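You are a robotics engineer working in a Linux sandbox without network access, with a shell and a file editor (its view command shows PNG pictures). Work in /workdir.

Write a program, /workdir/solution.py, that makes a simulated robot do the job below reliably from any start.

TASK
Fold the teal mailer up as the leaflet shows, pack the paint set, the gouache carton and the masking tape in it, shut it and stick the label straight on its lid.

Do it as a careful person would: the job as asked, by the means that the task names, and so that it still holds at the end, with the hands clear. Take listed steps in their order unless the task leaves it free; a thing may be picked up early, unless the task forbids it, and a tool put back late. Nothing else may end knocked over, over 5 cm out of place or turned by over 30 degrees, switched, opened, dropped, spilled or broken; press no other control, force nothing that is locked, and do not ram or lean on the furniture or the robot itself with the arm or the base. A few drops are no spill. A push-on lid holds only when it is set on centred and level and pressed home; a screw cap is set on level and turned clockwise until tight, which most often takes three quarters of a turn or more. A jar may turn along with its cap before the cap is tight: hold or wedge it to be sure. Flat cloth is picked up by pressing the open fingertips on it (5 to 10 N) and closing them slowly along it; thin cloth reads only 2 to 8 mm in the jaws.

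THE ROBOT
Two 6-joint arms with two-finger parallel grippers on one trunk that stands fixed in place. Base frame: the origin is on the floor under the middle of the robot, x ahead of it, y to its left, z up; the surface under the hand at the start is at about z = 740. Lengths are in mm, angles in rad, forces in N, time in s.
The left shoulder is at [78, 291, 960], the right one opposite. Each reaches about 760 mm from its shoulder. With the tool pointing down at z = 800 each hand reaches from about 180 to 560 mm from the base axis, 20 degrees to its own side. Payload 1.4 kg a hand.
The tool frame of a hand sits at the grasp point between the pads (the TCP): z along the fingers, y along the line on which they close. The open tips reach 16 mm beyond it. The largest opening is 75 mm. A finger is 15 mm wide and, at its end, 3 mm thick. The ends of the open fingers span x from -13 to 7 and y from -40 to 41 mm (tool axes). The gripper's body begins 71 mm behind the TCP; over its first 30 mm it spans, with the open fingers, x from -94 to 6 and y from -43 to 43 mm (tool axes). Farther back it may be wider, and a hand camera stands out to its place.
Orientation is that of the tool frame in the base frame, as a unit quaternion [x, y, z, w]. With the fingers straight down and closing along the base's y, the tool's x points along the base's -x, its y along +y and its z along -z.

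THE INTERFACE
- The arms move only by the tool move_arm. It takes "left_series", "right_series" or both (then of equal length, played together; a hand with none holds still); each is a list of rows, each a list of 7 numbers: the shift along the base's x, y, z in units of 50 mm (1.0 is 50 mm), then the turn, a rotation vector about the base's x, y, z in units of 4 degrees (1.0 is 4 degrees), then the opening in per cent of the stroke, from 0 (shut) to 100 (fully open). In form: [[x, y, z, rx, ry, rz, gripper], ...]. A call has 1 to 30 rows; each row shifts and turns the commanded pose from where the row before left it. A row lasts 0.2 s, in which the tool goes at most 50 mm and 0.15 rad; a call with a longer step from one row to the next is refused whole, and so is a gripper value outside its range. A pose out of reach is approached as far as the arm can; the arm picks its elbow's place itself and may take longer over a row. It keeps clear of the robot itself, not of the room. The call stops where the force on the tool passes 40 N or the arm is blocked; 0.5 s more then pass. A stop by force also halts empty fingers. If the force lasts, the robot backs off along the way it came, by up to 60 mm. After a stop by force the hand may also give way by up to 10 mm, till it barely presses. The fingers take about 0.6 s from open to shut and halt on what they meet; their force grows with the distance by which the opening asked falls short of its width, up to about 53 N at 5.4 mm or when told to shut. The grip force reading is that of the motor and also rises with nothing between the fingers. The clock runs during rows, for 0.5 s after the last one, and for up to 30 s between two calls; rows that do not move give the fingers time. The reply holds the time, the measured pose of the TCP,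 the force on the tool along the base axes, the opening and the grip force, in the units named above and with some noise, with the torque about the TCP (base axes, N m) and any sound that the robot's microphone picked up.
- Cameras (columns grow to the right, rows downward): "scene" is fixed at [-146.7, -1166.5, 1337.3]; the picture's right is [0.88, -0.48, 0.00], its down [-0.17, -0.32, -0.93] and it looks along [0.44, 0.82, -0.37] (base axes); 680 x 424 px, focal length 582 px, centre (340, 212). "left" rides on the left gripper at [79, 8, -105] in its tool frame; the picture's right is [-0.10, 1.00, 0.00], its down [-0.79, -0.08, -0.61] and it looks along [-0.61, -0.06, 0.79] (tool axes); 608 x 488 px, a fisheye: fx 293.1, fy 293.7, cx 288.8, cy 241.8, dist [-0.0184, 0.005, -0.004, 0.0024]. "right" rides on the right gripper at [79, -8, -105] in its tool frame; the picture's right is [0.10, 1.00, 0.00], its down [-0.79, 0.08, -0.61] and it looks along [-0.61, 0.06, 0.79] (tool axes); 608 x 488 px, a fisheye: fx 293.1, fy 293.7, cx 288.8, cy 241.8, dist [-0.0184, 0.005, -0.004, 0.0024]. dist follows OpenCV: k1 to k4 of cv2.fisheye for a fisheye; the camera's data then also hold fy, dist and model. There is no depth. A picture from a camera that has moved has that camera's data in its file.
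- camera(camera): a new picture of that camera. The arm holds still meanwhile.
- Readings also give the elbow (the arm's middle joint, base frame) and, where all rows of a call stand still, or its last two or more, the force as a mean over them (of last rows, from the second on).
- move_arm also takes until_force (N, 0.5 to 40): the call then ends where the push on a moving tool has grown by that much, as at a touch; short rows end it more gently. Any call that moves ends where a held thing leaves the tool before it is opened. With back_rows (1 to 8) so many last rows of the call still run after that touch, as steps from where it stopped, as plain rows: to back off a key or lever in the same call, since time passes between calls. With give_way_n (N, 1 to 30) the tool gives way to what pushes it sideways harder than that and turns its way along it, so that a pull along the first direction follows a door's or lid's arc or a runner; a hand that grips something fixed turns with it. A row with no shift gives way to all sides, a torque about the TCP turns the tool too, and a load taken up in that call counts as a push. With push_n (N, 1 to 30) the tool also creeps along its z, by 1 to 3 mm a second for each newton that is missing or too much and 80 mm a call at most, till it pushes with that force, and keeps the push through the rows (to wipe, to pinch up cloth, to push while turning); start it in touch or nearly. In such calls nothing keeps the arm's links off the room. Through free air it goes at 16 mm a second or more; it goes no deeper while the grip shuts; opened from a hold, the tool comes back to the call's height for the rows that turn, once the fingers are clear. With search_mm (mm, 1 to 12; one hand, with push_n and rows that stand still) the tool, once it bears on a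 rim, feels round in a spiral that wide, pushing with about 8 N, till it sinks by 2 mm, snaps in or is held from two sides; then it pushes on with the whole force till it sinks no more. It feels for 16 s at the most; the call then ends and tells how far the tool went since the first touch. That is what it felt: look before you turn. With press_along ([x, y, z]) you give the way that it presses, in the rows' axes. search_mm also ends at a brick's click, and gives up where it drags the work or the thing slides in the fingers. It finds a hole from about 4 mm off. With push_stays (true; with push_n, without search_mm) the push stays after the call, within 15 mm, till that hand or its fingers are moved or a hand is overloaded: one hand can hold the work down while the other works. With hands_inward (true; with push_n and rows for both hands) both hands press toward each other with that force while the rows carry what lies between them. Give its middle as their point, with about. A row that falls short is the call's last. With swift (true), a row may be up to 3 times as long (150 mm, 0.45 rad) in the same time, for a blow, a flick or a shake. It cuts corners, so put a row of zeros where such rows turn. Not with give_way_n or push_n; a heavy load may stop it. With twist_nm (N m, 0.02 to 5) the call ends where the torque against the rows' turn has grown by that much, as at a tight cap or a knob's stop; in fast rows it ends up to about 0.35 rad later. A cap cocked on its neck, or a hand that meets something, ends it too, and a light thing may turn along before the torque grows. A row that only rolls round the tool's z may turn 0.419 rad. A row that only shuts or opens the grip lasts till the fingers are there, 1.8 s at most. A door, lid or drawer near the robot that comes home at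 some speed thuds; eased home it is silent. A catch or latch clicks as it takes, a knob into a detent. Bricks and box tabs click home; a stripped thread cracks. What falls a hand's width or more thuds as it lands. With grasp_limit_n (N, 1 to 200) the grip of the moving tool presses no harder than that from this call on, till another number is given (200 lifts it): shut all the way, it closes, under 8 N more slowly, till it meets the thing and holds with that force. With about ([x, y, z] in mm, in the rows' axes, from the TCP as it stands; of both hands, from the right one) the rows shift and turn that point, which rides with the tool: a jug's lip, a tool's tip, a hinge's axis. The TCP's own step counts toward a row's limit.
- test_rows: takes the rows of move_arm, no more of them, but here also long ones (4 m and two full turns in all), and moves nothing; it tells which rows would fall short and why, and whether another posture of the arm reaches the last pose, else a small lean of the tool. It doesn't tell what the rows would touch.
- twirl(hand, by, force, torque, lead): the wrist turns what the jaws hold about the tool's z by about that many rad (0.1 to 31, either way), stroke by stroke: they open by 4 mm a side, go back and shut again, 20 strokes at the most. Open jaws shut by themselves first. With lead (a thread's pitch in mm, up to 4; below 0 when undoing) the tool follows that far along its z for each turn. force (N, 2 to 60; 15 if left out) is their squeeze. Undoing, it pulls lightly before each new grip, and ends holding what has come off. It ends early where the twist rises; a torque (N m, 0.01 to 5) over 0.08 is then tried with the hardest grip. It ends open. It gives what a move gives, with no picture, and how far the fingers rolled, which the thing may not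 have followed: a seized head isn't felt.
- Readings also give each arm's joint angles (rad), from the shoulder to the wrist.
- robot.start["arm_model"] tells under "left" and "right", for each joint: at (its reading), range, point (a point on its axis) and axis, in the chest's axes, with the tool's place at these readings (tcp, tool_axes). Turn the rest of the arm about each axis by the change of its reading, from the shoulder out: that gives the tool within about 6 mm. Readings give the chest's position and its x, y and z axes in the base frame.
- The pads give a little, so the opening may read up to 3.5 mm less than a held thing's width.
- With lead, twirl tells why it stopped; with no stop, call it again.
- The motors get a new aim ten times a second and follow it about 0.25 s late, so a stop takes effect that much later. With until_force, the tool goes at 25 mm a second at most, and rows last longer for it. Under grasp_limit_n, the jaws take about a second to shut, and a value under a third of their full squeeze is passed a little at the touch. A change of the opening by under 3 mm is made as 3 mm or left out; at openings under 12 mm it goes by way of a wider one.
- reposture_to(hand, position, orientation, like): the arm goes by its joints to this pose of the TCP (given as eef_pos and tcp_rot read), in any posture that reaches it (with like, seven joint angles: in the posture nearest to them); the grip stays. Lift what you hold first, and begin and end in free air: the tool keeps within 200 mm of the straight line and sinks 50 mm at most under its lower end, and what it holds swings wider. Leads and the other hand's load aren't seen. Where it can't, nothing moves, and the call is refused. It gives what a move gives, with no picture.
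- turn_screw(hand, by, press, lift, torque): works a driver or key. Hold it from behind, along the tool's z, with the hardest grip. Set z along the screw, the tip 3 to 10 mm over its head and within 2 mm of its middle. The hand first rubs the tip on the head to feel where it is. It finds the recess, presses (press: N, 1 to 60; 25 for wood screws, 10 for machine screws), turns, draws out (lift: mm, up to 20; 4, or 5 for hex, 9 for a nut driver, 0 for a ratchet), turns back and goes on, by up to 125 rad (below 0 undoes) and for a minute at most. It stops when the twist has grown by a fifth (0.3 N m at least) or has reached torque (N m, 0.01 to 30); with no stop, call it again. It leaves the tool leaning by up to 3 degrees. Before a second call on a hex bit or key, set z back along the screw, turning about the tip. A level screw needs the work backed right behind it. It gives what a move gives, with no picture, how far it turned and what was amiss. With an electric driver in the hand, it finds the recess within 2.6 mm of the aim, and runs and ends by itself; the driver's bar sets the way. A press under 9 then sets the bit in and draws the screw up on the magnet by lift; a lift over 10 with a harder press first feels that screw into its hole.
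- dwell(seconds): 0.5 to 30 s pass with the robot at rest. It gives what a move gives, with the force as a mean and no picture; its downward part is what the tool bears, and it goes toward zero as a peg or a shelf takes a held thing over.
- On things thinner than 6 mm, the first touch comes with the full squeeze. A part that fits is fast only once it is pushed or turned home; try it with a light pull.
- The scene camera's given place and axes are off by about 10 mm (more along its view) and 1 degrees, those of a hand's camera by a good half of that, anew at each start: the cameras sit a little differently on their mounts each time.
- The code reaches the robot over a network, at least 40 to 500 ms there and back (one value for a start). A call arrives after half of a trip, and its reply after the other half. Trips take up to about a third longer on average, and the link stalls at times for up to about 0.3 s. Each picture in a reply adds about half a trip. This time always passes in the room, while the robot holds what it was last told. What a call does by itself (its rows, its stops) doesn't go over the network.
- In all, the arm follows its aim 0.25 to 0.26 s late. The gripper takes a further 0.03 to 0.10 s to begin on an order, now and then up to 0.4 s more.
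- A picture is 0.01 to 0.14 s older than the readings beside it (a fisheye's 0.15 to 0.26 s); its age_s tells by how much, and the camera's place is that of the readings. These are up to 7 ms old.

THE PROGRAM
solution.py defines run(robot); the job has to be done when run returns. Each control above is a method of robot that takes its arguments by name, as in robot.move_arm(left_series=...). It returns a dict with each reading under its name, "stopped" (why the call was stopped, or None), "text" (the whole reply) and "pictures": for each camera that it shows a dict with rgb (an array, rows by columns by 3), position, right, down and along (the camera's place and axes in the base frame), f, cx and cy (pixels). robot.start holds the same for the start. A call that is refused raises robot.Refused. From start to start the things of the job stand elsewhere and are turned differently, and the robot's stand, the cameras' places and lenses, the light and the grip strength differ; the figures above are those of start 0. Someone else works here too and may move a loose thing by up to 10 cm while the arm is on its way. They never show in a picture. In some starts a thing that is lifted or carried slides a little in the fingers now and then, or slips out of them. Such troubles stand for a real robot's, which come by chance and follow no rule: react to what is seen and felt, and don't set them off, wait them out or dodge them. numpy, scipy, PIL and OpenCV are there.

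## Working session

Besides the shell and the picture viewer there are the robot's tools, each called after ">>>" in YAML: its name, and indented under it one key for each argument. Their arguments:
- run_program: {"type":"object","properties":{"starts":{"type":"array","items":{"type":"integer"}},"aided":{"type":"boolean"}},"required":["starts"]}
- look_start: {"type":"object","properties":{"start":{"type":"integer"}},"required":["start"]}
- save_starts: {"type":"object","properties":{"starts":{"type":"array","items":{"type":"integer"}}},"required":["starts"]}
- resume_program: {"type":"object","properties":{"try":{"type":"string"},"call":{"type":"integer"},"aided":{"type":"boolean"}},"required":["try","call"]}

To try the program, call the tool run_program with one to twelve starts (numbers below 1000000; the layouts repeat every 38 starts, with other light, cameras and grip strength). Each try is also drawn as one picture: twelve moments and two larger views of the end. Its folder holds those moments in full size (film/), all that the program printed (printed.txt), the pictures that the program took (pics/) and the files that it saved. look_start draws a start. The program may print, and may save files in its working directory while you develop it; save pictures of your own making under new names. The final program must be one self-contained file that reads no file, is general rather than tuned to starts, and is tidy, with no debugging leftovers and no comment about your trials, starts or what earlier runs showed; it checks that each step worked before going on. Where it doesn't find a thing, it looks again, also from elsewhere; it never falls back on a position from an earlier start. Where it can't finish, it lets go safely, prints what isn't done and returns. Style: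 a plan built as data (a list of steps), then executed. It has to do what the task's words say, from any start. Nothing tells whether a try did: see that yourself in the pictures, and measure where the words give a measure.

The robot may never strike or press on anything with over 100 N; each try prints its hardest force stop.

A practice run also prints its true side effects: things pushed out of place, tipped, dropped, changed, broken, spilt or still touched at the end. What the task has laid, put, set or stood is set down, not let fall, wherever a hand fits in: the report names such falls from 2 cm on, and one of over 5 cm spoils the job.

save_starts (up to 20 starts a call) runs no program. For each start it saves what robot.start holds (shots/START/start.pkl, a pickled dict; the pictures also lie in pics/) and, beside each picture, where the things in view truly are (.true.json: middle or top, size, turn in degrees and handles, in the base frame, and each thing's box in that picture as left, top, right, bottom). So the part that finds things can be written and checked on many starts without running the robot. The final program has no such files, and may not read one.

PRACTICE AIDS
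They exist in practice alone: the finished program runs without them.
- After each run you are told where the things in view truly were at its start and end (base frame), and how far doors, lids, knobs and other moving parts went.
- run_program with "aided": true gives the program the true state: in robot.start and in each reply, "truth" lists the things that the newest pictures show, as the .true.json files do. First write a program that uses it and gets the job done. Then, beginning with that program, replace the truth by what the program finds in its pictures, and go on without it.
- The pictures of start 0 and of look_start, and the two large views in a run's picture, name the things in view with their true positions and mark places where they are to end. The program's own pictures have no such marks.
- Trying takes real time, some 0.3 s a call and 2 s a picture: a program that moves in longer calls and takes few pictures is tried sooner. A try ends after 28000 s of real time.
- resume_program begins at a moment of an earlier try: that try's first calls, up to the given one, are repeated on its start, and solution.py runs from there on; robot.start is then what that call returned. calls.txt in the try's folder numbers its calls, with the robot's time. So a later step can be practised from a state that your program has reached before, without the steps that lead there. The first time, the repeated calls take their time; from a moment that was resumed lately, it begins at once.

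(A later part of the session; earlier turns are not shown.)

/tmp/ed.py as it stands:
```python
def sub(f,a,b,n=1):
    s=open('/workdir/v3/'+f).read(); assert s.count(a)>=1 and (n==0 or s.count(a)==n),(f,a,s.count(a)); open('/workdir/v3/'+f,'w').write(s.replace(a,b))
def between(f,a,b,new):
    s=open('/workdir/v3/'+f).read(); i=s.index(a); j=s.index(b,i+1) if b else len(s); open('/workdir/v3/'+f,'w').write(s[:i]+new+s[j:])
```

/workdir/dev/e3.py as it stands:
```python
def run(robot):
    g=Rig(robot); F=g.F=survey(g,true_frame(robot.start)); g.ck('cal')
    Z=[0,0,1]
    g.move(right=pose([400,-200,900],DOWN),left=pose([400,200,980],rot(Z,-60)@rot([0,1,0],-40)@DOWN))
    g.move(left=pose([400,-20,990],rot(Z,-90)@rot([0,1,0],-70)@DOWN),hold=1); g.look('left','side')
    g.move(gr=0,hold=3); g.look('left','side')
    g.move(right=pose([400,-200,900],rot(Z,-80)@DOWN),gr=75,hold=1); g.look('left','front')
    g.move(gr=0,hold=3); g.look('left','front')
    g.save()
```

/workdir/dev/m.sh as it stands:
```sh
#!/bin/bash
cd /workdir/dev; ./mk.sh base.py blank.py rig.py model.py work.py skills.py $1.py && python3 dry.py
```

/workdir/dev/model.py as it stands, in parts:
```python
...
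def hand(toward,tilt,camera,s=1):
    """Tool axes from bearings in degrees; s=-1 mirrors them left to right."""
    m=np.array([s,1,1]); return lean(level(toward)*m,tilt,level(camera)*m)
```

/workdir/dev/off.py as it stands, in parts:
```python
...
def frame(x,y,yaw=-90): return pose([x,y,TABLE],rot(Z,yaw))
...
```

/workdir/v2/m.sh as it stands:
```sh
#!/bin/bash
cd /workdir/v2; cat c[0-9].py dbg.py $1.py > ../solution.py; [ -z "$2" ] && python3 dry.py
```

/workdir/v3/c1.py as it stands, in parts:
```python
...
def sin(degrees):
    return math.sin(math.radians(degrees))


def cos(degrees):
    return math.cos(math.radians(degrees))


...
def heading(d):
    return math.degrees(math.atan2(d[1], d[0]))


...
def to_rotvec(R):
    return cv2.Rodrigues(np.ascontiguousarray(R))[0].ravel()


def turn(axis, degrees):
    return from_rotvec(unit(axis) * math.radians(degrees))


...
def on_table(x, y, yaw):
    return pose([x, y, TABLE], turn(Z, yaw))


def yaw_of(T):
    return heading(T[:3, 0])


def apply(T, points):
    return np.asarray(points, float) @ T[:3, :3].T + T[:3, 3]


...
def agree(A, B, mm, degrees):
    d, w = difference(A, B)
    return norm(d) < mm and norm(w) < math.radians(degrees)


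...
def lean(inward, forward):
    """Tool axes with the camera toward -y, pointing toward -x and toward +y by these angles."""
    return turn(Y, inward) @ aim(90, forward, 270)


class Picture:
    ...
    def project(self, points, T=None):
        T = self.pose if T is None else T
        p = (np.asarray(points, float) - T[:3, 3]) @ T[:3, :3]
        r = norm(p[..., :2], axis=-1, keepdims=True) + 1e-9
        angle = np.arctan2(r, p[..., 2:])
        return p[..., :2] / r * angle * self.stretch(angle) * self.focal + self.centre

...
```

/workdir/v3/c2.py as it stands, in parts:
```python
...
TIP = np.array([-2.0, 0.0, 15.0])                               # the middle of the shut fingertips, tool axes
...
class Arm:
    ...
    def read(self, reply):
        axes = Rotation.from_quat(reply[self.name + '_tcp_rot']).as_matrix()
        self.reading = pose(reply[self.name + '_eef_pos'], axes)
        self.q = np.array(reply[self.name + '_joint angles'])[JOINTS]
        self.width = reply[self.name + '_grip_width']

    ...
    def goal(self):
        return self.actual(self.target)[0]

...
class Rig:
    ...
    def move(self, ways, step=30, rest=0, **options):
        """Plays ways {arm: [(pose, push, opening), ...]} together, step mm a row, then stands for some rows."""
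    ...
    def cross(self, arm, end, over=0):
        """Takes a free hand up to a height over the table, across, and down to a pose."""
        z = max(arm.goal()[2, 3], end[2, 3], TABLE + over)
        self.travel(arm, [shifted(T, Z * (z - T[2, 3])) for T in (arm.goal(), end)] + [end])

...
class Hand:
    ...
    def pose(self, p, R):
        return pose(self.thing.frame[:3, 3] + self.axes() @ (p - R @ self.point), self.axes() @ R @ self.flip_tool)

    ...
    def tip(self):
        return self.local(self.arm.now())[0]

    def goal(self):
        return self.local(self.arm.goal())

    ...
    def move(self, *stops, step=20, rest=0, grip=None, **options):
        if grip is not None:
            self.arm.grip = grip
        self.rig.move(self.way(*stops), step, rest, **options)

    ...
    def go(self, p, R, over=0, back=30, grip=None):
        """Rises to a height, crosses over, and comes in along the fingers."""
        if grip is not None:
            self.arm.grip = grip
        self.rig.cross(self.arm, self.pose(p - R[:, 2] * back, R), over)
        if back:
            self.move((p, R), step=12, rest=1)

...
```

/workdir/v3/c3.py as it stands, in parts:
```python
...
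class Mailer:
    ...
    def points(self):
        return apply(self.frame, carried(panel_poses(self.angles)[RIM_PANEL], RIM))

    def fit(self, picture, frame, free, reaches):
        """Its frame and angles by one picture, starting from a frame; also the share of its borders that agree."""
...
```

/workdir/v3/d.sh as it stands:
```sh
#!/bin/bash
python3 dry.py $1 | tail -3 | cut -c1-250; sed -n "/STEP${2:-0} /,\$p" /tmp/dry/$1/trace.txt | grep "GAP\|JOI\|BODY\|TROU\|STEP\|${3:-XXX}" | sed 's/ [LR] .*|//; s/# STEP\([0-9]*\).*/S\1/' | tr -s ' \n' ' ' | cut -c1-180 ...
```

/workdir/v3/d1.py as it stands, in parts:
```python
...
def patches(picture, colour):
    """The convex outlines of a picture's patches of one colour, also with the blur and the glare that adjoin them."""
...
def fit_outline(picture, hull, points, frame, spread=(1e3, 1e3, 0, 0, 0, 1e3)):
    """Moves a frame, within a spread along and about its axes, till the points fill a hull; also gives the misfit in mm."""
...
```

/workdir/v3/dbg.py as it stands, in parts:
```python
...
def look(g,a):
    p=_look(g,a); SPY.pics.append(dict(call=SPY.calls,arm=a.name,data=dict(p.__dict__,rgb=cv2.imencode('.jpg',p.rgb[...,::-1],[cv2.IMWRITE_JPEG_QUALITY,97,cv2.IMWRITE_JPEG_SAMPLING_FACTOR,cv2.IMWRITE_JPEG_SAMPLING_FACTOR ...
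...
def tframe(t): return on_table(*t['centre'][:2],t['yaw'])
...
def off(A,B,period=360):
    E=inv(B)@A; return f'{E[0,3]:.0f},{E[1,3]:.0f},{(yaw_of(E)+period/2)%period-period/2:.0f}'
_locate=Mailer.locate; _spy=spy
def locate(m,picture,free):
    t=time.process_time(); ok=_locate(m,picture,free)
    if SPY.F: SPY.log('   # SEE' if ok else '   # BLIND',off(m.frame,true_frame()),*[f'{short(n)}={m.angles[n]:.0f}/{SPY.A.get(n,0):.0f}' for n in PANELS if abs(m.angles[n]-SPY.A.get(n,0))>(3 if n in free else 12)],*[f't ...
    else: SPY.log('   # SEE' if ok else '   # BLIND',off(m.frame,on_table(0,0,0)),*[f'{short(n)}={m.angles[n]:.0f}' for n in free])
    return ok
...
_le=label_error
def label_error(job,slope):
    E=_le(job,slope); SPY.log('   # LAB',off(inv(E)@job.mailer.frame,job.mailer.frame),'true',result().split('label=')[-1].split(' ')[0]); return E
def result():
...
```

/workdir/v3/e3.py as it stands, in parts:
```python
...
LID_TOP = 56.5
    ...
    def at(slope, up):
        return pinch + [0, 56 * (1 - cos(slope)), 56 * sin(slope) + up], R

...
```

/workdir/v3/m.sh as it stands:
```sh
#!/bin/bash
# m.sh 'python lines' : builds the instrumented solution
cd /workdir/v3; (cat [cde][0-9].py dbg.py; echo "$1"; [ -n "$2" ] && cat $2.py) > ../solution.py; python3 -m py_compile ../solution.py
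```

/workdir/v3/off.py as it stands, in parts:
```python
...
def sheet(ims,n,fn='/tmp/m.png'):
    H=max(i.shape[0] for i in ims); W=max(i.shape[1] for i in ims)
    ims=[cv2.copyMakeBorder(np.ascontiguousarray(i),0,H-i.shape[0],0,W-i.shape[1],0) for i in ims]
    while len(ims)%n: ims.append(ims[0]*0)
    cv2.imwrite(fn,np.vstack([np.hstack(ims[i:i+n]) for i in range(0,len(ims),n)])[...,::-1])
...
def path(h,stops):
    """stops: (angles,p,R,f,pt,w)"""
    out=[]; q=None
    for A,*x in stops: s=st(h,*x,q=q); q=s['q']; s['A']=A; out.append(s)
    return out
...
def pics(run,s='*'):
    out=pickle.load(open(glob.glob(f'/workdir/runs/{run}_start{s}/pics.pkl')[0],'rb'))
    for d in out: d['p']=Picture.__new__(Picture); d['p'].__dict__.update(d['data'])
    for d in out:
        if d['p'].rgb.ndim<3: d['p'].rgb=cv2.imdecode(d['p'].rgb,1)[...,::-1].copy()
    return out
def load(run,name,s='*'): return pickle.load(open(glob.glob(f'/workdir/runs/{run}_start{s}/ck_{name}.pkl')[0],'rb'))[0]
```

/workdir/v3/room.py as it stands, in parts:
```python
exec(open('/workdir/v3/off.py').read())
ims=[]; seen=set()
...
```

```bash
cd /workdir/v3 && cat e3.py
```

```text
# ---------------------------------------------------------------- packing and shutting

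PLACES = {'gouache carton': (0, 0), 'paint set': (-29, -11), 'masking tape': (41, -12)}


def in_tray(job, thing):
    """The frame of one of the goods within the mailer's, if it lies there."""
    frame = inv(job.mailer.frame) @ thing.frame
    return frame if (np.abs(frame[:2, 3]) < [85, 56]).all() else None


def is_packed(job, name):
    """Looks whether one of the goods lies in the tray, clear of where the wings come down."""
    thing = job.goods[name]
    if in_tray(job, thing) is None:
        return False
    if not any(spy(job, thing, job.sight(arm, 'lid'), BOARD) for arm in job.rig.arms[::-1]):
        search(job, job.rig.left, [thing])
    frame = in_tray(job, thing)
    return frame is not None and np.abs(apply(frame, thing.points)[:, 0]).max() < 78


def pack(job, name):
    """Sets one of the goods in the tray; the carton is then pushed up to the back wall."""
    thing, (_, hand) = job.goods[name], job.hands(1)
    job.stand_by(job.rig.right)
    grip = pick(job, thing, PACKING_GRIPS)
    R, porch = aim(0, grip[0], 180), np.array([-230, -20, 48])
    hand.work_with(TIP)
    if in_tray(job, thing) is None:
        hand.go(porch, R, back=0)
        job.sight(job.rig.right, 'lid')
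    put(job, thing, job.mailer.frame @ pose([*PLACES[name], BOARD]), grip, 74, 7)
    if name == 'gouache carton':
        R = turn(X, 12) @ aim(0, 12, 180)
        hand.go(np.array([0, -24, 80]), R, back=0, grip=0)
        hand.move(([0, -24, 12], R), step=12)
        hand.move(([0, 22, 12], R), step=5, rest=2)
        hand.move(([0, -22, 14], R), ([0, -22, 90], R), step=12)
    hand.go(porch + 60 * Z, R, back=0)


def is_shut(job):
    job.sight(job.rig.right, 'lid')
    return job.mailer.angles['lid'] > 86


def on_lid(angle, r=None, force=0):
    """A fingertip on the lid's outer face, for the hand that comes from -x."""
    r = r or np.interp(angle, [-35, 0, 60], [101, 94, 70])
    p, n, _ = spot('lid', {'back': 90, 'lid': angle}, r, np.interp(angle, [-30, 30], [-30, -20]))
    R = turn(X, np.interp(angle, [-30, 20], [12, 0])) @ aim(0, np.interp(angle, [-30, 60], [42, 38]), 180)
    return p - n * np.interp(angle, [-35, 0, 50, 80], [13, 7, 3, 0]), R, n * force


def tuck_flap(job, hand, helper):
    """One hand brings the lid down while the other steers the flap in behind the front wall."""
    R = turn(X, 35) @ aim(0, 30, 180)

    def tucking(lid, flap, r):
        p, n, _ = spot('flap', {'back': 90, 'lid': lid, 'flap': flap}, r, 10)
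        return {hand: on_lid(lid, 70, 1), helper: (p - 3 * n, R, n)}

    helper.go(np.array([10, -72, 42]), R, 110, grip=0)
    helper.move(([10, -62, 42], R), step=5, rest=1)
    hand.move(*[on_lid(angle, force=1) for angle in np.linspace(min(job.mailer.angles['lid'], 40), 40, 7)], step=12)
    together([{hand: on_lid(angle, 70, 1)} for angle in (48, 56)])
    hand.wait(2)
    helper.move(([10, -80, 46], R), ([10, -80, 100], R), step=10)
    together([tucking(*stop) for stop in ((58, 88, 30), (60, 106, 30), (65, 110, 29), (70, 108, 26), (75, 104, 20))])
    helper.move((helper.goal()[0] + [0, -25, 8], R))
    helper.withdraw(50)


def shut_lid(job):
    """The right hand presses the lid home; the flap is tucked in first, unless it is in already."""
    (_, hand), (_, helper), angles = job.hands(-1), job.hands(1), job.mailer.angles
    job.stand_by(helper.arm)
    p, axes, _ = on_lid(min(angles['lid'], 45))
    hand.go(p + 14 * Y, axes, 200, back=70, grip=0)
    if angles['lid'] < 69:
        tuck_flap(job, hand, helper)
    for force, seconds in (3, 0.4), (7, 0.4), (12, 5):
        hand.move(on_lid(90, 80, force), step=4, rest=round(seconds * 5))
    hand.move(*[on_lid(angle, 80) for angle in (90, 80, 65, 50)], step=6)
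    hand.withdraw(60)
    job.stand_by(helper.arm)
    angles.update(back=91, lid=90, flap=89)


# ---------------------------------------------------------------- the label

LID_TOP = 56.5


def on_tab(bend, slant, side):
    """The pinch on one corner of the label's free end, bent up by an angle; also the way along that corner."""
    along = turn(X, -bend) @ Y
    z = bearing(90 + slant)
    x = side * np.cross(Z, z)
    return np.array([side * 26, -11, 0]) - 12 * along, turn(X, -bend) @ np.c_[x, np.cross(z, x), z], along


def best_pinch(job):
    """The bend, the slant and the corner (1 right, -1 left) that suit the right arm at the feeder and at the lid."""
    def merit(bend, slant, side):
        poses = []
        for frame, angle, twist in (job.label.frame, bend, 12), (shifted(job.mailer.frame, Z * LID_TOP), 33, 0):
            p, R, along = on_tab(angle, slant, side)
            hand = Hand(job.rig, job.rig.right, Place(frame))
            poses += [hand.pose(p - along * back, turn(along, -side * twist) @ R) for back in (0, 30)]
        room = min(*map(off_trunk, poses), 15)
        return min(job.rig.right.leeway(*poses), 0.25) + room / 200 - bend / 250 - abs(slant - 30) / 800 + side / 15

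    options = [(bend, slant, 1) for bend in (28, 36, 44) for slant in (0, 10, 20, 35, 45)] + [(36, -20, -1), (36, -8, -1)]
    return max(options, key=lambda option: merit(*option))


def peel_label(job):
    """Pinches one corner of the label and twists it till the label comes off; gives the slant and the corner."""
    rig, arm, label = job.rig, job.rig.right, job.label
    arm.grip = 0
    rig.cross(arm, pose(label.frame[:3, 3] + [35, -55, 105], aim(0, 0, 180)), 200)
    if not spy(job, label, rig.look(arm)):
        search(job, arm, [label])
    (bend, slant, side), hand = best_pinch(job), Hand(rig, arm, Place(label.frame))
    p, R, along = on_tab(bend, slant, side)
    hand.go(p - along * 35, turn(along, -side * 9) @ R, 110, back=0, grip=44)
    for twist in 9, 13, 17, 21:
        twisted = turn(along, -side * twist) @ R
        hand.move((p, twisted), step=8, rest=2)
        hand.move((p, twisted), grip=0, rest=6, grasp_limit_n=200)
        hand.move((p + 26 * Z, twisted), step=6, rest=2)
        if hand.tip()[2] > p[2] + 19:
            hand.move((p + 60 * Z, R), step=8, rest=1)
            return slant, side
        hand.move((p, twisted), step=8)
        hand.move((p, twisted), grip=20, rest=3)
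    raise Trouble('the label does not come off')


def is_labelled(job):
    """Looks whether the label is on the lid."""
    picture = job.sight(job.rig.left)
    frame = find_thing(picture, job.label, LID_TOP, lambda x, y: norm(job.mailer.frame[:2, 3] - [x, y]) < 50)
    return frame is not None


def label_error(job, slope):
    """The level motion that would set the label, which slopes up from its far edge, straight on the middle of the lid."""
    picture = job.rig.look(job.rig.left)
    job.mailer.locate(picture, ())
    wanted = shifted(job.mailer.frame, Z * LID_TOP) @ about(33 * Y, turn(X, -slope))
    fits = [fit_outline(picture, hull, job.label.points, wanted, (4, 10, 2, 4, 3, 15)) for hull in patches(picture, 'white')]
    frame, misfit = min(fits + [(wanted, 3)], key=lambda fit: fit[1] + 9 * (not agree(fit[0], wanted, 30, 30)))
    if misfit >= 3:
        return np.eye(4)
    return on_table(*wanted[:2, 3], yaw_of(wanted)) @ inv(on_table(*frame[:2, 3], yaw_of(frame)))


def stick_label(job):
    """The right hand lays the label on the lid and sets it straight; the left one looks on and then presses it down."""
    rig, (_, helper), bend, low = job.rig, job.hands(1), 33, 13
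    slant, side = peel_label(job)
    job.sight(rig.left, 'lid')
    lid = Place(shifted(job.mailer.frame, Z * LID_TOP))
    hand, upright = Hand(rig, rig.right, lid), aim(0, 35, 180)
    pinch, R = on_tab(0, slant, side)[0], on_tab(bend, slant, side)[1]

    def at(slope, up):
        return pinch + [0, 56 * (1 - cos(slope)), 56 * sin(slope) + up], R

    def press(x, y, force, hop):
        """Hops over the lid, which may spring up meanwhile, and presses on one place."""
        here, there = helper.goal()[0], np.array([x, y, LID_TOP + 3])
        helper.move((here, upright), *[([*p[:2], max(p[2], LID_TOP + hop)], upright) for p in (here, there)],
                    (there + 12 * Z, upright), (there, upright, -Z), (there, upright, -force * Z), step=12, rest=3)

    hand.go(*at(bend, 27), 140, back=0)
    helper.go(np.array([-60, -35, 180]), lean(0, 0), back=0, grip=0)
    hand.move(at(bend, 14), at(bend, 8), at(22, 6), at(low, 3), step=3, rest=1)
    for _ in range(4):
        error = label_error(job, low)
        if agree(error @ lid.frame, lid.frame, 2.5, 1.2):
            break
        lid.frame = error @ lid.frame
        hand.move(at(low + 6, 5), at(low, 3), step=3, rest=1)
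    helper.go(np.array([-50, 18, 110]), upright, back=0)
    for x, y in (-24 * side, 18), (0, 22):
        press(x, y, 6, 20)
    p, _ = hand.goal()
    hand.move((p + 2 * Z, R), grip=10, rest=4)
    hand.move((p + 2 * Z - 48 * R[:, 2], R), step=4)
    hand.withdraw(30)
    job.park(hand.arm)
    for x, y, force in (0, -20, 8), (26, 20, 6), (26, -20, 6), (0, 0, 6), (-26, 20, 6), (-26, -20, 6), (0, -30, 12):
        press(x, y, force, 45)
    helper.withdraw(60)


# ---------------------------------------------------------------- the plan

Step = namedtuple('Step', 'words done act args tries', defaults=((), 3))

PLAN = [
    Step('calibrate the arms', lambda job: job.calibrated, calibrate, tries=2),
    Step('look round', lambda job: job.room is not None, look_round, tries=2),
    Step('set the goods out of the way', lambda job: not in_the_way(job), set_aside, tries=7),
    Step('lay the blank sideways', lambda job: is_at(job, 'sideways'), carry_blank, tries=8),
    Step('raise the front wall', front_stands, raise_front, tries=5),
    Step('raise the back wall', back_stands, raise_back, tries=5),
    Step('turn the mailer to face the robot', lambda job: is_at(job, 'facing'), turn_to_face),
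    Step('fold the right ears in', ears_in, fold_ears, [1]),
    Step('fold the left ears in', ears_in, fold_ears, [-1]),
    Step('raise and roll the right wall', wall_rolled, roll_wall, [1]),
    Step('click the right wall home', lambda job, side: job.rig.clicks > 0, latch_wall, [1]),
    Step('raise and roll the left wall', wall_rolled, roll_wall, [-1]),
    Step('click the left wall home', lambda job, side: job.rig.clicks > 0, latch_wall, [-1]),
    Step('bring the tray to the middle', lambda job: is_at(job, 'closing'), move_tray),
    Step('fold the right wing', wing_in, fold_wing, [1]),
    Step('fold the left wing', wing_in, fold_wing, [-1]),
    Step('fold the tuck flap', lambda job: job.mailer.angles['flap'] > 78, fold_flap),
    *[Step(f'pack the {name}', is_packed, pack, [name], 5) for name in PLACES],
    Step('shut the lid', is_shut, shut_lid, tries=4),
    Step('stick the label on', is_labelled, stick_label, tries=3),
    Step('see that the lid stays shut', is_shut, shut_lid),
]


def carry_out(job, step):
    """Acts till a step is seen to be done, or its tries are used up."""
    for tries_left in range(step.tries, -1, -1):
        try:
            if step.done(job, *step.args):
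                return True
            if tries_left:
                step.act(job, *step.args)
        except (Trouble, job.rig.robot.Refused) as trouble:
            print(f'{step.words}: {trouble}')
            job.let_go()
    return False


def run(robot):
    job = Job(robot)
    for k, step in enumerate(PLAN):
        if not carry_out(job, step):
            print('Not done:', '; '.join(step.words for step in PLAN[k:]))
            break
    job.let_go()
```

```bash
cd /workdir/v3 && ./m.sh 'GIVE_UP=3' && time (for s in 1 7; do ./d.sh $s & done; wait)
```

```text
0@0 1@0 2@13x2 3@37 4@54 5@85 6@120 7@133 8@152 9@171 10@237x0 11@237 12@269x0 13@269 14@281 15@305 16@329 17@355 18@374 19@389 20@404 21@431 22@460x0 END 470 t955  
 S0 S1 S2 S3 S4 S5 S6 S7 140 rHIT FEr:3@9 rBODY5 S8 159 lHIT FEl:3@10 lBODY5 S9 S10 S11 259 lHIT FEl:0@0 lBODY1 S12 S13 S14 S15 S16 S17 S18 S19 S20 S21 S22 

0@0 1@0 2@13x2 3@37x3 4@81 5@112 6@147 7@160 8@179 9@198 10@264x0 11@264 12@296x0 13@296 14@308 15@332 16@356 17@382 18@401 19@416 20@431 21@458 22@487x0 END 497 t1011  
 S0 S1 S2 S3 S4 S5 S6 S7 S8 S9 S10 S11 S12 S13 S14 S15 S16 S17 S18 S19 S20 S21 S22 

real	1m36.415s
user	2m59.141s
sys	0m0.533s
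```

```bash
cd /workdir/runs; for s in 0 13; do sed -n '/STEP21/,$p' 145_start$s/trace.txt | cut -c1-130 | tr '\n' ';'; echo; echo; done
```

```text
   # STEP21 stick the label on FEr=90 Tr=82 Ir=98 Or=90 fr=89 BEr=90 ba=91 FEl=90 Wr=92 Ol=90 Tl=84 Il=96 li=90 BEl=90 fl=89 Wl=94;   # SEE 2,3,1;   # ACT 21 stick_label;533 R 516,61,160 e3,3,0 w0 |  457,47,3,z75,t0;   # SPY label 12,11,-1;535 R 497,1,98 e2,2,1 w44 |  457,47,3,z75,t0;536 R 496,32,83 e2,3,2 w44 |  457,47,3,z75,t0;537 R 500,29,78 e6,0,-3 w0 |  457,47,4,z82,t0;538 R 498,33,104 e4,3,-3 w0 |  456,48,6,z97,t16;539 R 496,32,139 e2,3,-2 w0 |  452,50,3,z139,t9;   # SEE 2,3,1;541 R 29,-13,113 e3,1,-1 w0 |  -12,-4,3,z101,t39;542 L -60,-35,184 e-0,0,4 w0 |  -12,-4,3,z101,t39;543 R 28,-18,78 e2,4,6 w0 !li | li=78 fl=99 -12,-5,0,z75,t16;   # SEE -0,2,0 li=91/78;   # LAB -11,-2,-1 true -12,-5,0,z75,t16;545 R 42,-14,78 e2,3,6 w0 |  -1,-4,1,z75,t16;   # SEE -0,2,0 li=91/78;   # LAB -0,-1,-0 true -1,-4,1,z75,t16;547 L -52,19,112 e-2,1,2 w0 |  -1,-4,1,z75,t16;548 L -24,20,70 e0,2,10 f0,0,-6 w0 | li=87 fl=92 @=(410,-4,741,-83,0) -0,-4,7,z73,t27;549 L 1,26,74 e1,4,14 f0,0,-6 w0 | li=81 fl=97 @=(410,-5,741,-82,0) -2,-5,0,z73,t14;550 R 42,-16,76 e2,2,2 w10 | li=87 fl=92 @=(409,-6,741,-82,0) -4,-6,0,z69,t2;551 R 60,-53,100 e2,2,2 w10 |  -2,-6,0,z62,t2;552 R 70,-78,115 e2,1,1 w10 |  -2,-6,0,z62,t1;553 R 310,-181,205 e1,2,0 w10 | li=88 -2,-6,0,z61,t1;554 L -2,-19,66 e-2,1,7 f0,0,-8 w0 | li=91 fl=88 -2,-6,0,z56,t2;555 L 23,22,67 e-3,2,7 f0,0,-6 w0 |  -2,-6,0,z56,t2;556 L 23,-20,65 e-3,-0,6 f0,0,-6 w0 |  -2,-6,0,z56,t2;557 L -4,0,66 e-4,0,7 f0,0,-6 w0 |  -2,-6,0,z56,t2;558 L -31,22,67 e-5,2,8 f0,0,-6 w0 |  -2,-6,0,z56,t2;559 L -29,-19,66 e-3,1,6 f0,0,-6 w0 |  -2,-6,0,z56,t2;560 L -3,-28,67 e-3,2,7 f0,0,-12 w0 |  -2,-6,0,z56,t2;561 L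 -38,-29,109 e-3,0,0 w0 |  -2,-6,0,z56,t2;562 L -194,-27,203 e-3,1,2 w0 |  -2,-6,0,z56,t2;   # SEE 2,2,-0;   # STEP22 see that the lid stays shut FEr=90 Tr=82 Ir=98 Or=90 fr=89 BEr=90 ba=91 FEl=90 Wr=92 Ol=90 Tl=84 Il=96 li=91 BEl=90 fl;564 R 181,-51,203 e2,2,2 w0 |  -2,-6,0,z56,t2;   # SEE -3,1,-1;566 L -196,-22,204 e-3,0,1 w0 |  -2,-6,0,z56,t2;567 L -196,-22,204 e-3,0,1 w0 |  -2,-6,0,z56,t2;568 L -196,-22,204 e-3,0,1 w0 |  -2,-6,0,z56,t2;569 L -346,-89,207 e-2,-0,2 w0 |  -2,-6,0,z56,t2;570 R 187,-46,205 e2,2,1 w0 |  -2,-6,0,z56,t2;571 R 187,-45,206 e2,2,2 w0 |  -2,-6,0,z56,t2;572 R 187,-45,206 e2,2,2 w0 |  -2,-6,0,z56,t2;573 R 311,-180,207 e2,2,2 w0 |  -2,-6,0,z56,t2;   ## END 573 t1384 FEr=90 Tr=82 Ir=98 Or=90 fr=89 BEr=90 ba=91 FEl=90 Wr=92 Ol=90 Tl=84 Il=96 li=91 BEl=90 fl=88 Wl=94 @=(409,-6,;

   # STEP21 stick the label on Or=90 FEr=90 Tr=82 fr=89 Ir=97 BEr=90 ba=91 FEl=90 Ol=90 Wr=97 Il=96 Tl=84 BEl=90 Wl=96 li=91 fl=89;   # SEE 2,2,1;   # ACT 21 stick_label;539 R 469,-111,167 e2,1,2 w0 |  413,-134,8,z75,t0;   # SPY label 1,0,-0;541 R 442,-191,98 e1,-0,1 w44 |  413,-134,8,z75,t0;542 R 439,-160,83 e2,1,2 w44 |  413,-134,8,z75,t0;543 R 440,-161,86 e3,-1,5 w0 |  412,-134,8,z83,t0;544 R 439,-160,108 e1,0,1 w0 |  413,-133,8,z94,t25;545 R 440,-159,142 e3,1,2 w0 |  414,-133,7,z126,t34;   # SEE 2,2,1;547 R 27,-14,116 e1,-0,2 w0 |  2,9,0,z97,t36;548 L -59,-38,181 e1,-3,1 w0 |  2,8,1,z95,t40;549 R 27,-19,79 e1,2,7 w0 | li=81 fl=97 2,6,-2,z70,t9;   # SEE 1,1,0;   # LAB 1,7,-3 true 2,6,-2,z70,t9;551 R 29,-22,78 e1,3,6 w0 | li=82 @=(391,-9,741,-82,0) 2,7,-3,z69,t7;   # SEE 1,2,-0;   # LAB 1,6,-3 true 2,7,-3,z69,t7;553 R 30,-20,78 e2,6,6 w0 | li=81 @=(388,-10,741,-79,0) 1,6,-3,z69,t8;   # SEE 1,1,-1;   # LAB 1,6,-3 true 1,6,-3,z69,t8;555 R 29,-22,79 e1,5,7 w0 | @=(380,-10,741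,-76,0) 2,7,-3,z70,t8;   # SEE 2,2,-1;   # LAB 1,7,-3 true 2,7,-3,z70,t8;557 R 28,-22,79 e0,5,7 w0 | li=80 fl=98 @=(374,-11,741,-74,0) 1,6,-2,z70,t9;558 L -51,16,109 e-1,-2,-1 w0 |  1,6,-2,z70,t9;559 L -21,19,71 e3,1,12 f0,0,-6 w0 | li=85 fl=94 @=(373,-12,741,-74,0) 1,6,-2,z67,t3;560 L 1,22,70 e1,-0,11 f0,0,-6 w0 |  1,6,-2,z67,t3;561 R 31,-23,77 e3,4,3 w10 | li=86 fl=93 2,6,-2,z66,t2;562 R 59,-57,97 e0,1,1 w10 | li=87 2,6,-2,z60,t2;563 R 77,-76,110 e0,1,1 w10 | fl=92 2,6,-2,z60,t1;564 R 287,-179,207 e1,1,2 w10 | li=91 fl=90 2,6,-2,z57,t2;565 L 1,-21,68 e1,-1,9 f0,0,-8 w0 | fl=89 2,6,-2,z57,t2;566 L 27,20,69 e1,-0,9 f0,0,-6 w0 | fl=88 2,6,-2,z56,t2;567 L 25,-20,67 e-1,-0,8 f0,0,-6 w0 |  2,6,-2,z56,t2;568 L -0,1,68 e-0,1,8 f0,0,-6 w0 |  2,6,-2,z56,t2;569 L -27,20,69 e-1,0,9 f0,0,-6 w0 |  2,6,-2,z56,t2;570 L -27,-20,67 e-1,-0,8 f0,0,-6 w0 |  2,6,-2,z56,t2;571 L 0,-29,68 e0,1,9 f0,0,-12 w0 |  2,6,-2,z56,t2;572 L -35,-30,109 e-1,-0,1 w0 |  2,6,-2,z56,t2;573 L -193,-10,203 e-1,1,2 w0 |  2,6,-2,z56,t2;   # SEE 2,4,1;   # STEP22 see that the lid stays shut Or=90 FEr=90 Tr=82 fr=89 Ir=97 BEr=90 ba=91 FEl=90 Ol=90 Wr=97 Il=96 Tl=84 BEl=90 Wl=96 li;575 R 170,-77,202 e0,1,1 w0 |  2,6,-2,z56,t2;   # SEE -4,1,0;577 L -188,9,205 e0,0,1 w0 |  2,6,-2,z56,t2;578 L -188,9,205 e0,0,1 w0 |  2,6,-2,z56,t2;579 L -188,9,205 e0,0,1 w0 |  2,6,-2,z56,t2;580 L -351,-1,206 e1,0,1 w0 |  2,6,-2,z56,t2;581 R 177,-71,204 e1,1,1 w0 |  2,6,-2,z56,t2;582 R 177,-71,204 e1,2,1 w0 |  2,6,-2,z56,t2;583 R 177,-71,204 e1,2,1 w0 |  2,6,-2,z56,t2;584 R 283,-186,207 e1,1,2 w0 |  2,6,-2,z56,t2;   ## END 584 t1344 Or=90 FEr=90 Tr=82 fr=89 Ir=97 BEr=90 ba=91 FEl=90 Ol=90 Wr=97 Il=96 Tl=84 BEl=90 Wl=96 li=91 fl=88 @=(373,-12;
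```

```bash
cd /workdir/v3 && cat off.py ed.py && cat > /tmp/e.py <<'EOF'
from ed import *
between('e3.py','def label_error','def stick_label','''def label_error(job, hand, pinch, slope):
    """The level motion of the pinched corner that would let the label, which slopes down from it, lie straight on the lid."""
    picture = job.rig.look(job.rig.left)
    job.mailer.locate(picture, ())
    wanted = job.mailer.frame @ pose([*hand.goal()[0][:2], LID_TOP + hand.tip()[2]], turn(X, -slope))
    fits = [fit_outline(picture, hull, job.label.points - pinch, wanted, (15, 15, 2, 6, 6, 15)) for hull in patches(picture, 'white')]
    seen, _ = min(fits + [(wanted, 3)], key=lambda fit: fit[1] + 9 * (not agree(fit[0], wanted, 35, 35)))
    yaw = heading(seen[:3, 0] + np.cross(seen[:3, 1], Z))
    return on_table(*wanted[:2, 3], yaw_of(wanted)) @ inv(on_table(*seen[:2, 3], yaw))


''')
sub('e3.py','''    hand.go(*at(bend, 27), 140, back=0)
    helper.go(np.array([-60, -35, 180]), lean(0, 0), back=0, grip=0)
    hand.move(at(bend, 14), at(bend, 8), at(22, 6), at(low, 3), step=3, rest=1)
    for _ in range(4):
        error = label_error(job, low)
        if agree(error @ lid.frame, lid.frame, 2.5, 1.2):
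            break
        lid.frame = error @ lid.frame
        hand.move(at(low + 6, 5), at(low, 3), step=3, rest=1)
''','''    def straighten(slope, up, slack, tries):
        for _ in range(tries):
            error = label_error(job, hand, pinch, slope)
            if agree(error @ lid.frame, lid.frame, slack, slack / 2):
                break
            lid.frame = error @ lid.frame
            hand.move(at(slope + 6, up + 2), at(slope, up), step=3, rest=1)

    hand.go(*at(bend, 27), 140, back=0)
    helper.go(np.array([-60, -15, 180]), lean(0, 0), back=0, grip=0)
    straighten(bend, 27, 2.5, 3)
    hand.move(at(bend, 14), at(bend, 8), at(22, 6), at(low, 3), step=3, rest=1)
    straighten(low, 3, 4, 2)
''')
sub('e3.py','return pinch + [0, 56 * (1 - cos(slope)), 56 * sin(slope) + up], R','return pinch + [0, 40 * (1 - cos(slope)), 56 * sin(slope) + up], R')
sub('dbg.py','def label_error(job,slope):\n    E=_le(job,slope)','def label_error(job,*a):\n    E=_le(job,*a)')
EOF
python3 -c "
import sys; sys.path.insert(0,'.'); exec(open('/tmp/e.py').read())"; grep -n "def label_error" -A14 e3.py
```

```text
import glob,pickle,json,sys,time,os
os.makedirs('/tmp/dry',exist_ok=True); os.chdir('/tmp/dry')
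for _f in sorted(glob.glob('/workdir/v3/[cde][0-9].py'))+['/workdir/v3/dbg.py']: exec(compile(open(_f).read(),_f,'exec'))
def start(s): return pickle.load(open(f'/workdir/shots/{s}/start.pkl','rb'))
def truth(s):
    T={}
    for c in ('scene','left','right'):
        for t in json.load(open(f'/workdir/shots/{s}/pics/000_{c}.true.json'))['things']: T[t['name']]=t
    return T
def sheet(ims,n,fn='/tmp/m.png'):
    H=max(i.shape[0] for i in ims); W=max(i.shape[1] for i in ims)
    ims=[cv2.copyMakeBorder(np.ascontiguousarray(i),0,H-i.shape[0],0,W-i.shape[1],0) for i in ims]
    while len(ims)%n: ims.append(ims[0]*0)
    cv2.imwrite(fn,np.vstack([np.hstack(ims[i:i+n]) for i in range(0,len(ims),n)])[...,::-1])
import itertools
ST=start(13); RIG=Rig(type('R',(),{'start':ST}))
def hands(F,side=1):
    m=Mailer(); m.frame=F; near,far=RIG.arms[::-side]
    return Hand(RIG,near,m,side),Hand(RIG,far,m,side)
def st(h,p,R,f=(0,0,0),pt=TIP,w=0,q=None):
    """margin, balls, guard, body gap, tool pose in the (mirrored) mailer frame, q"""
    a=h.arm; h.work_with(pt); T=h.pose(np.array(p,float),R); q,e=a.solve(T,a.rest if q is None else q)
    qc=q+a.point_jacobian(q).T@(h.axes()@np.array(f,float))*(1+FLEX)/STIFFNESS
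    m=-e/100 if e>1 else min(min((x-a.limits[0]).min(),(a.limits[1]-x).min(),x[2]-.45) for x in (q,qc))
    B=balls(a,qc); body=np.where(B[:,2]-B[:,3]<860,B[:,0]-B[:,3]-168,99).min()
    return dict(m=m,B=balls(a,q),G=guard(a,qc),body=body,T=pose(np.array(p,float)-R@pt,R),q=q,w=w)
def cl(s,A,skip=25):
    c=clear(s['T'],s['w'],A,skip,99); return min([(v,k) for k,v in c.items()]+[(99,'')])
def path(h,stops):
    """stops: (angles,p,R,f,pt,w)"""
    out=[]; q=None
    for A,*x in stops: s=st(h,*x,q=q); q=s['q']; s['A']=A; out.append(s)
    return out
def report(P,skip=25): return dict(m=round(min(s['m'] for s in P),2),body=round(min(s['body'] for s in P)),cl=[cl(s,s['A'],skip) for s in P])
def pair(s,P): return min(apart(s['T'],s['w'],x['T'],x['w']) for x in P),min(gap(s['G'],x['G']) for x in P)
def search(cases,p,f,tilts=(0,15,30,45,55),towards=range(0,360,20),cams=range(0,360,45),n=6,pt=TIP,w=0,skip=25):
    """cases: (hand, path of the other hand)"""
    out=[]
    for tilt in tilts:
        for to in (towards if tilt else [0]):
            for cam in cams:
                R=aim(to,tilt,to+cam); s=dict(T=pose(np.array(p,float)-R@pt,R),w=w)
                c=min(cl(s,x['A'],skip) for x in cases[0][1][::2]+cases[0][1][-1:])
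                if c[0]<3: continue
                r=[]
                for h,P in cases:
                    s=st(h,p,R,f,pt,w); r.append((s['m'],s['body'],*pair(s,P)))
                    if s['m']<.08: break
                r=np.min(r,0)
                if r[0]>=.08: out.append((min(r[1]+10,r[2],r[3],c[0]+8,40)+10*min(r[0],.5),(to,tilt,(to+cam)%360),r.round(2).tolist(),c))
    for x in sorted(out,key=lambda x:-x[0])[:n]: print(round(x[0]),x[1],'m%.2f body%.0f gap%.0f guard%.0f'%tuple(x[2]),x[3])
def face(name,A,x,r,off=-3):
    """a point off the outer face of a panel (flat coordinates) and its normal"""
    P=panel_pose(name,A); return apply(P,[x,r,off]),P[:3,2]
def pics(run,s='*'):
    out=pickle.load(open(glob.glob(f'/workdir/runs/{run}_start{s}/pics.pkl')[0],'rb'))
    for d in out: d['p']=Picture.__new__(Picture); d['p'].__dict__.update(d['data'])
    for d in out:
        if d['p'].rgb.ndim<3: d['p'].rgb=cv2.imdecode(d['p'].rgb,1)[...,::-1].copy()
    return out
def load(run,name,s='*'): return pickle.load(open(glob.glob(f'/workdir/runs/{run}_start{s}/ck_{name}.pkl')[0],'rb'))[0]
def sub(f,a,b,n=1):
    s=open('/workdir/v3/'+f).read(); assert s.count(a)>=1 and (n==0 or s.count(a)==n),(f,a,s.count(a)); open('/workdir/v3/'+f,'w').write(s.replace(a,b))
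def between(f,a,b,new):
    s=open('/workdir/v3/'+f).read(); i=s.index(a); j=s.index(b,i+1) if b else len(s); open('/workdir/v3/'+f,'w').write(s[:i]+new+s[j:])
151:def label_error(job, hand, pinch, slope):
152-    """The level motion of the pinched corner that would let the label, which slopes down from it, lie straight on the lid."""
153-    picture = job.rig.look(job.rig.left)
154-    job.mailer.locate(picture, ())
155-    wanted = job.mailer.frame @ pose([*hand.goal()[0][:2], LID_TOP + hand.tip()[2]], turn(X, -slope))
156-    fits = [fit_outline(picture, hull, job.label.points - pinch, wanted, (15, 15, 2, 6, 6, 15)) for hull in patches(picture, 'white')]
157-    seen, _ = min(fits + [(wanted, 3)], key=lambda fit: fit[1] + 9 * (not agree(fit[0], wanted, 35, 35)))
158-    yaw = heading(seen[:3, 0] + np.cross(seen[:3, 1], Z))
159-    return on_table(*wanted[:2, 3], yaw_of(wanted)) @ inv(on_table(*seen[:2, 3], yaw))
160-
161-
162-def stick_label(job):
163-    """The right hand lays the label on the lid and sets it straight; the left one looks on and then presses it down."""
164-    rig, (_, helper), bend, low = job.rig, job.hands(1), 33, 13
165-    slant, side = peel_label(job)
```

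```bash
cd /workdir/v3 && cat > /tmp/t.py <<'EOF'
exec(open('/workdir/v3/off.py').read())
ims=[]
for s,calls in ((0,(544,546)),(13,(550,552))):
    P=pics(145,s); job=load(145,'21.0',s)
    for d in P:
        if d['call'] in calls:
            pic=d['p']; m=job.mailer; m.frame=d['frame']; _locate(m,pic,())
            tip=apply(inv(m.frame)@d['tools']['right'][0],TIP)
            pinch=np.array([26,-23,0.]); wanted=m.frame@pose([26,-22,tip[2]],turn(X,-13))
            fits=[fit_outline(pic,h,job.label.points-pinch,wanted,(15,15,2,6,6,15)) for h in patches(pic,'white')]
            seen,mis=min(fits+[(wanted,3)],key=lambda fit: fit[1] + 9 * (not agree(fit[0], wanted, 35, 35)))
            E=inv(m.frame)@seen
            print(s,tip,E[:3,3],E[:3,3]-[26,-22,0],round(heading(E[:3,0]+np.cross(E[:3,1],Z)),1),np.degrees(to_rotvec(E[:3,:3])),round(mis,2),off(tframe(d['things']['label']),tframe(d['F']),180))
            im=pic.rgb.copy()
            cv2.polylines(im,[np.int32(pic.project(apply(seen,job.label.points[:24]-pinch)))],True,(255,0,0)); ims.append(im)
sheet(ims[1::2],2)
EOF
python3 /tmp/t.py
```

```text
0 [ 30.7 -16.7  78.2] [ 12.8 -24.7  78.3] [-13.2  -2.7  78.3] 0.2 [-17.   -3.7   0.2] 0.71 -12,-5,0
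0 [ 42.3 -14.2  78.1] [ 24.6 -22.8  78.2] [-1.4 -0.8 78.2] 1.5 [-17.5  -3.7   1.5] 0.66 -1,-4,1
13 [ 28.3 -17.9  79. ] [ 26.2 -13.   60.1] [ 0.2  9.  60.1] -3.4 [-7.1 -3.6 -3.4] 1.69 2,6,-2
13 [ 29.  -17.2  77.8] [ 26.1 -15.2  61.1] [ 0.1  6.8 61.1] -3.5 [-6.1 -2.1 -3.5] 1.73 2,7,-3
```

View /tmp/m.png

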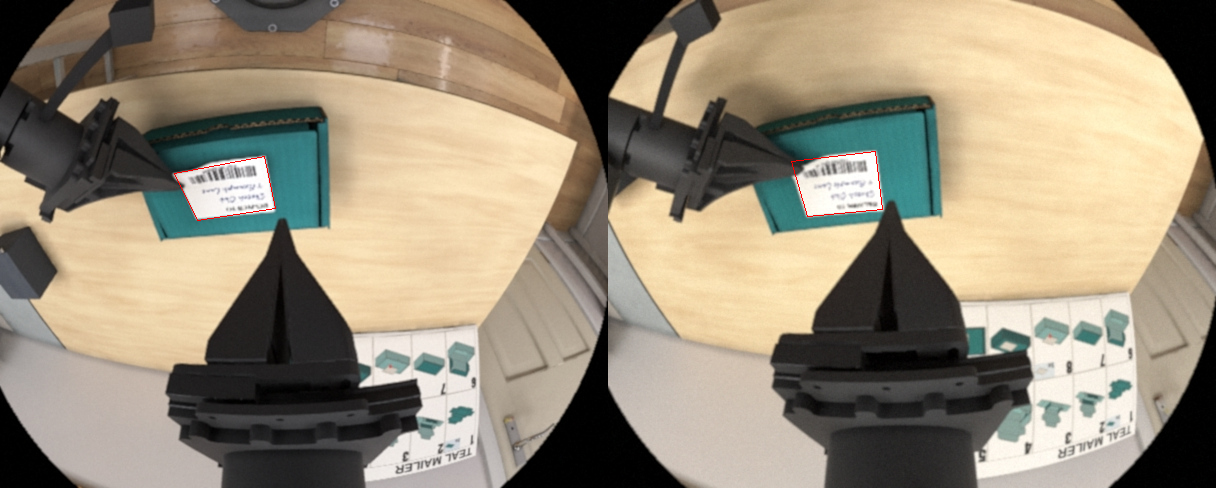

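```bash
cd /workdir/v3 && python3 -c "
from ed import *
sub('e3.py','(15, 15, 2, 6, 6, 15)','(15, 15, 0, 6, 6, 15)')
sub('e3.py','[-60, -15, 180]','[-65, -10, 185]')
" && ./m.sh 'GIVE_UP=3' && time (for s in 10 22; do ./d.sh $s & done; wait)
```

```text
0@0 1@0 2@13x2 3@37 4@54 5@85 6@120 7@133 8@152 9@171 10@237x0 11@237 12@269x0 13@269 14@281 15@305 16@329 17@355 18@374 19@389 20@404 21@431 22@460x0 END 470 t960  
 S0 S1 S2 S3 S4 S5 S6 S7 S8 159 lHIT FEl:3@9 lBODY5 S9 S10 S11 259 lHIT FEl:0@0 lBODY-4 260 lHIT FEl:0@0 lBODY4 S12 S13 S14 S15 S16 S17 S18 S19 S20 S21 445 GAP27/-1 446 GAP27/9 447 GAP21/7 448 GAP22/7 450 GAP44/5 S22 

0@0 1@0 2@13x2 3@37x4 4@88 5@119 6@154 7@167 8@186 9@205 10@271x0 11@271 12@303x0 13@303 14@315 15@339 16@363 17@389 18@408 19@423 20@438 21@465 22@494x0 END 504 t1029  
 S0 S1 S2 S3 S4 S5 S6 S7 S8 S9 S10 S11 S12 S13 S14 S15 S16 S17 S18 S19 S20 S21 S22 

real	1m37.816s
user	3m4.297s
sys	0m0.621s
```

```bash
cd /workdir/v3 && python3 -c "
from ed import *
sub('e3.py','[-65, -10, 185]','[15 * side - 80, -10, 185]')
" && ./m.sh 'GIVE_UP=3'
```

```text
(no output)
```

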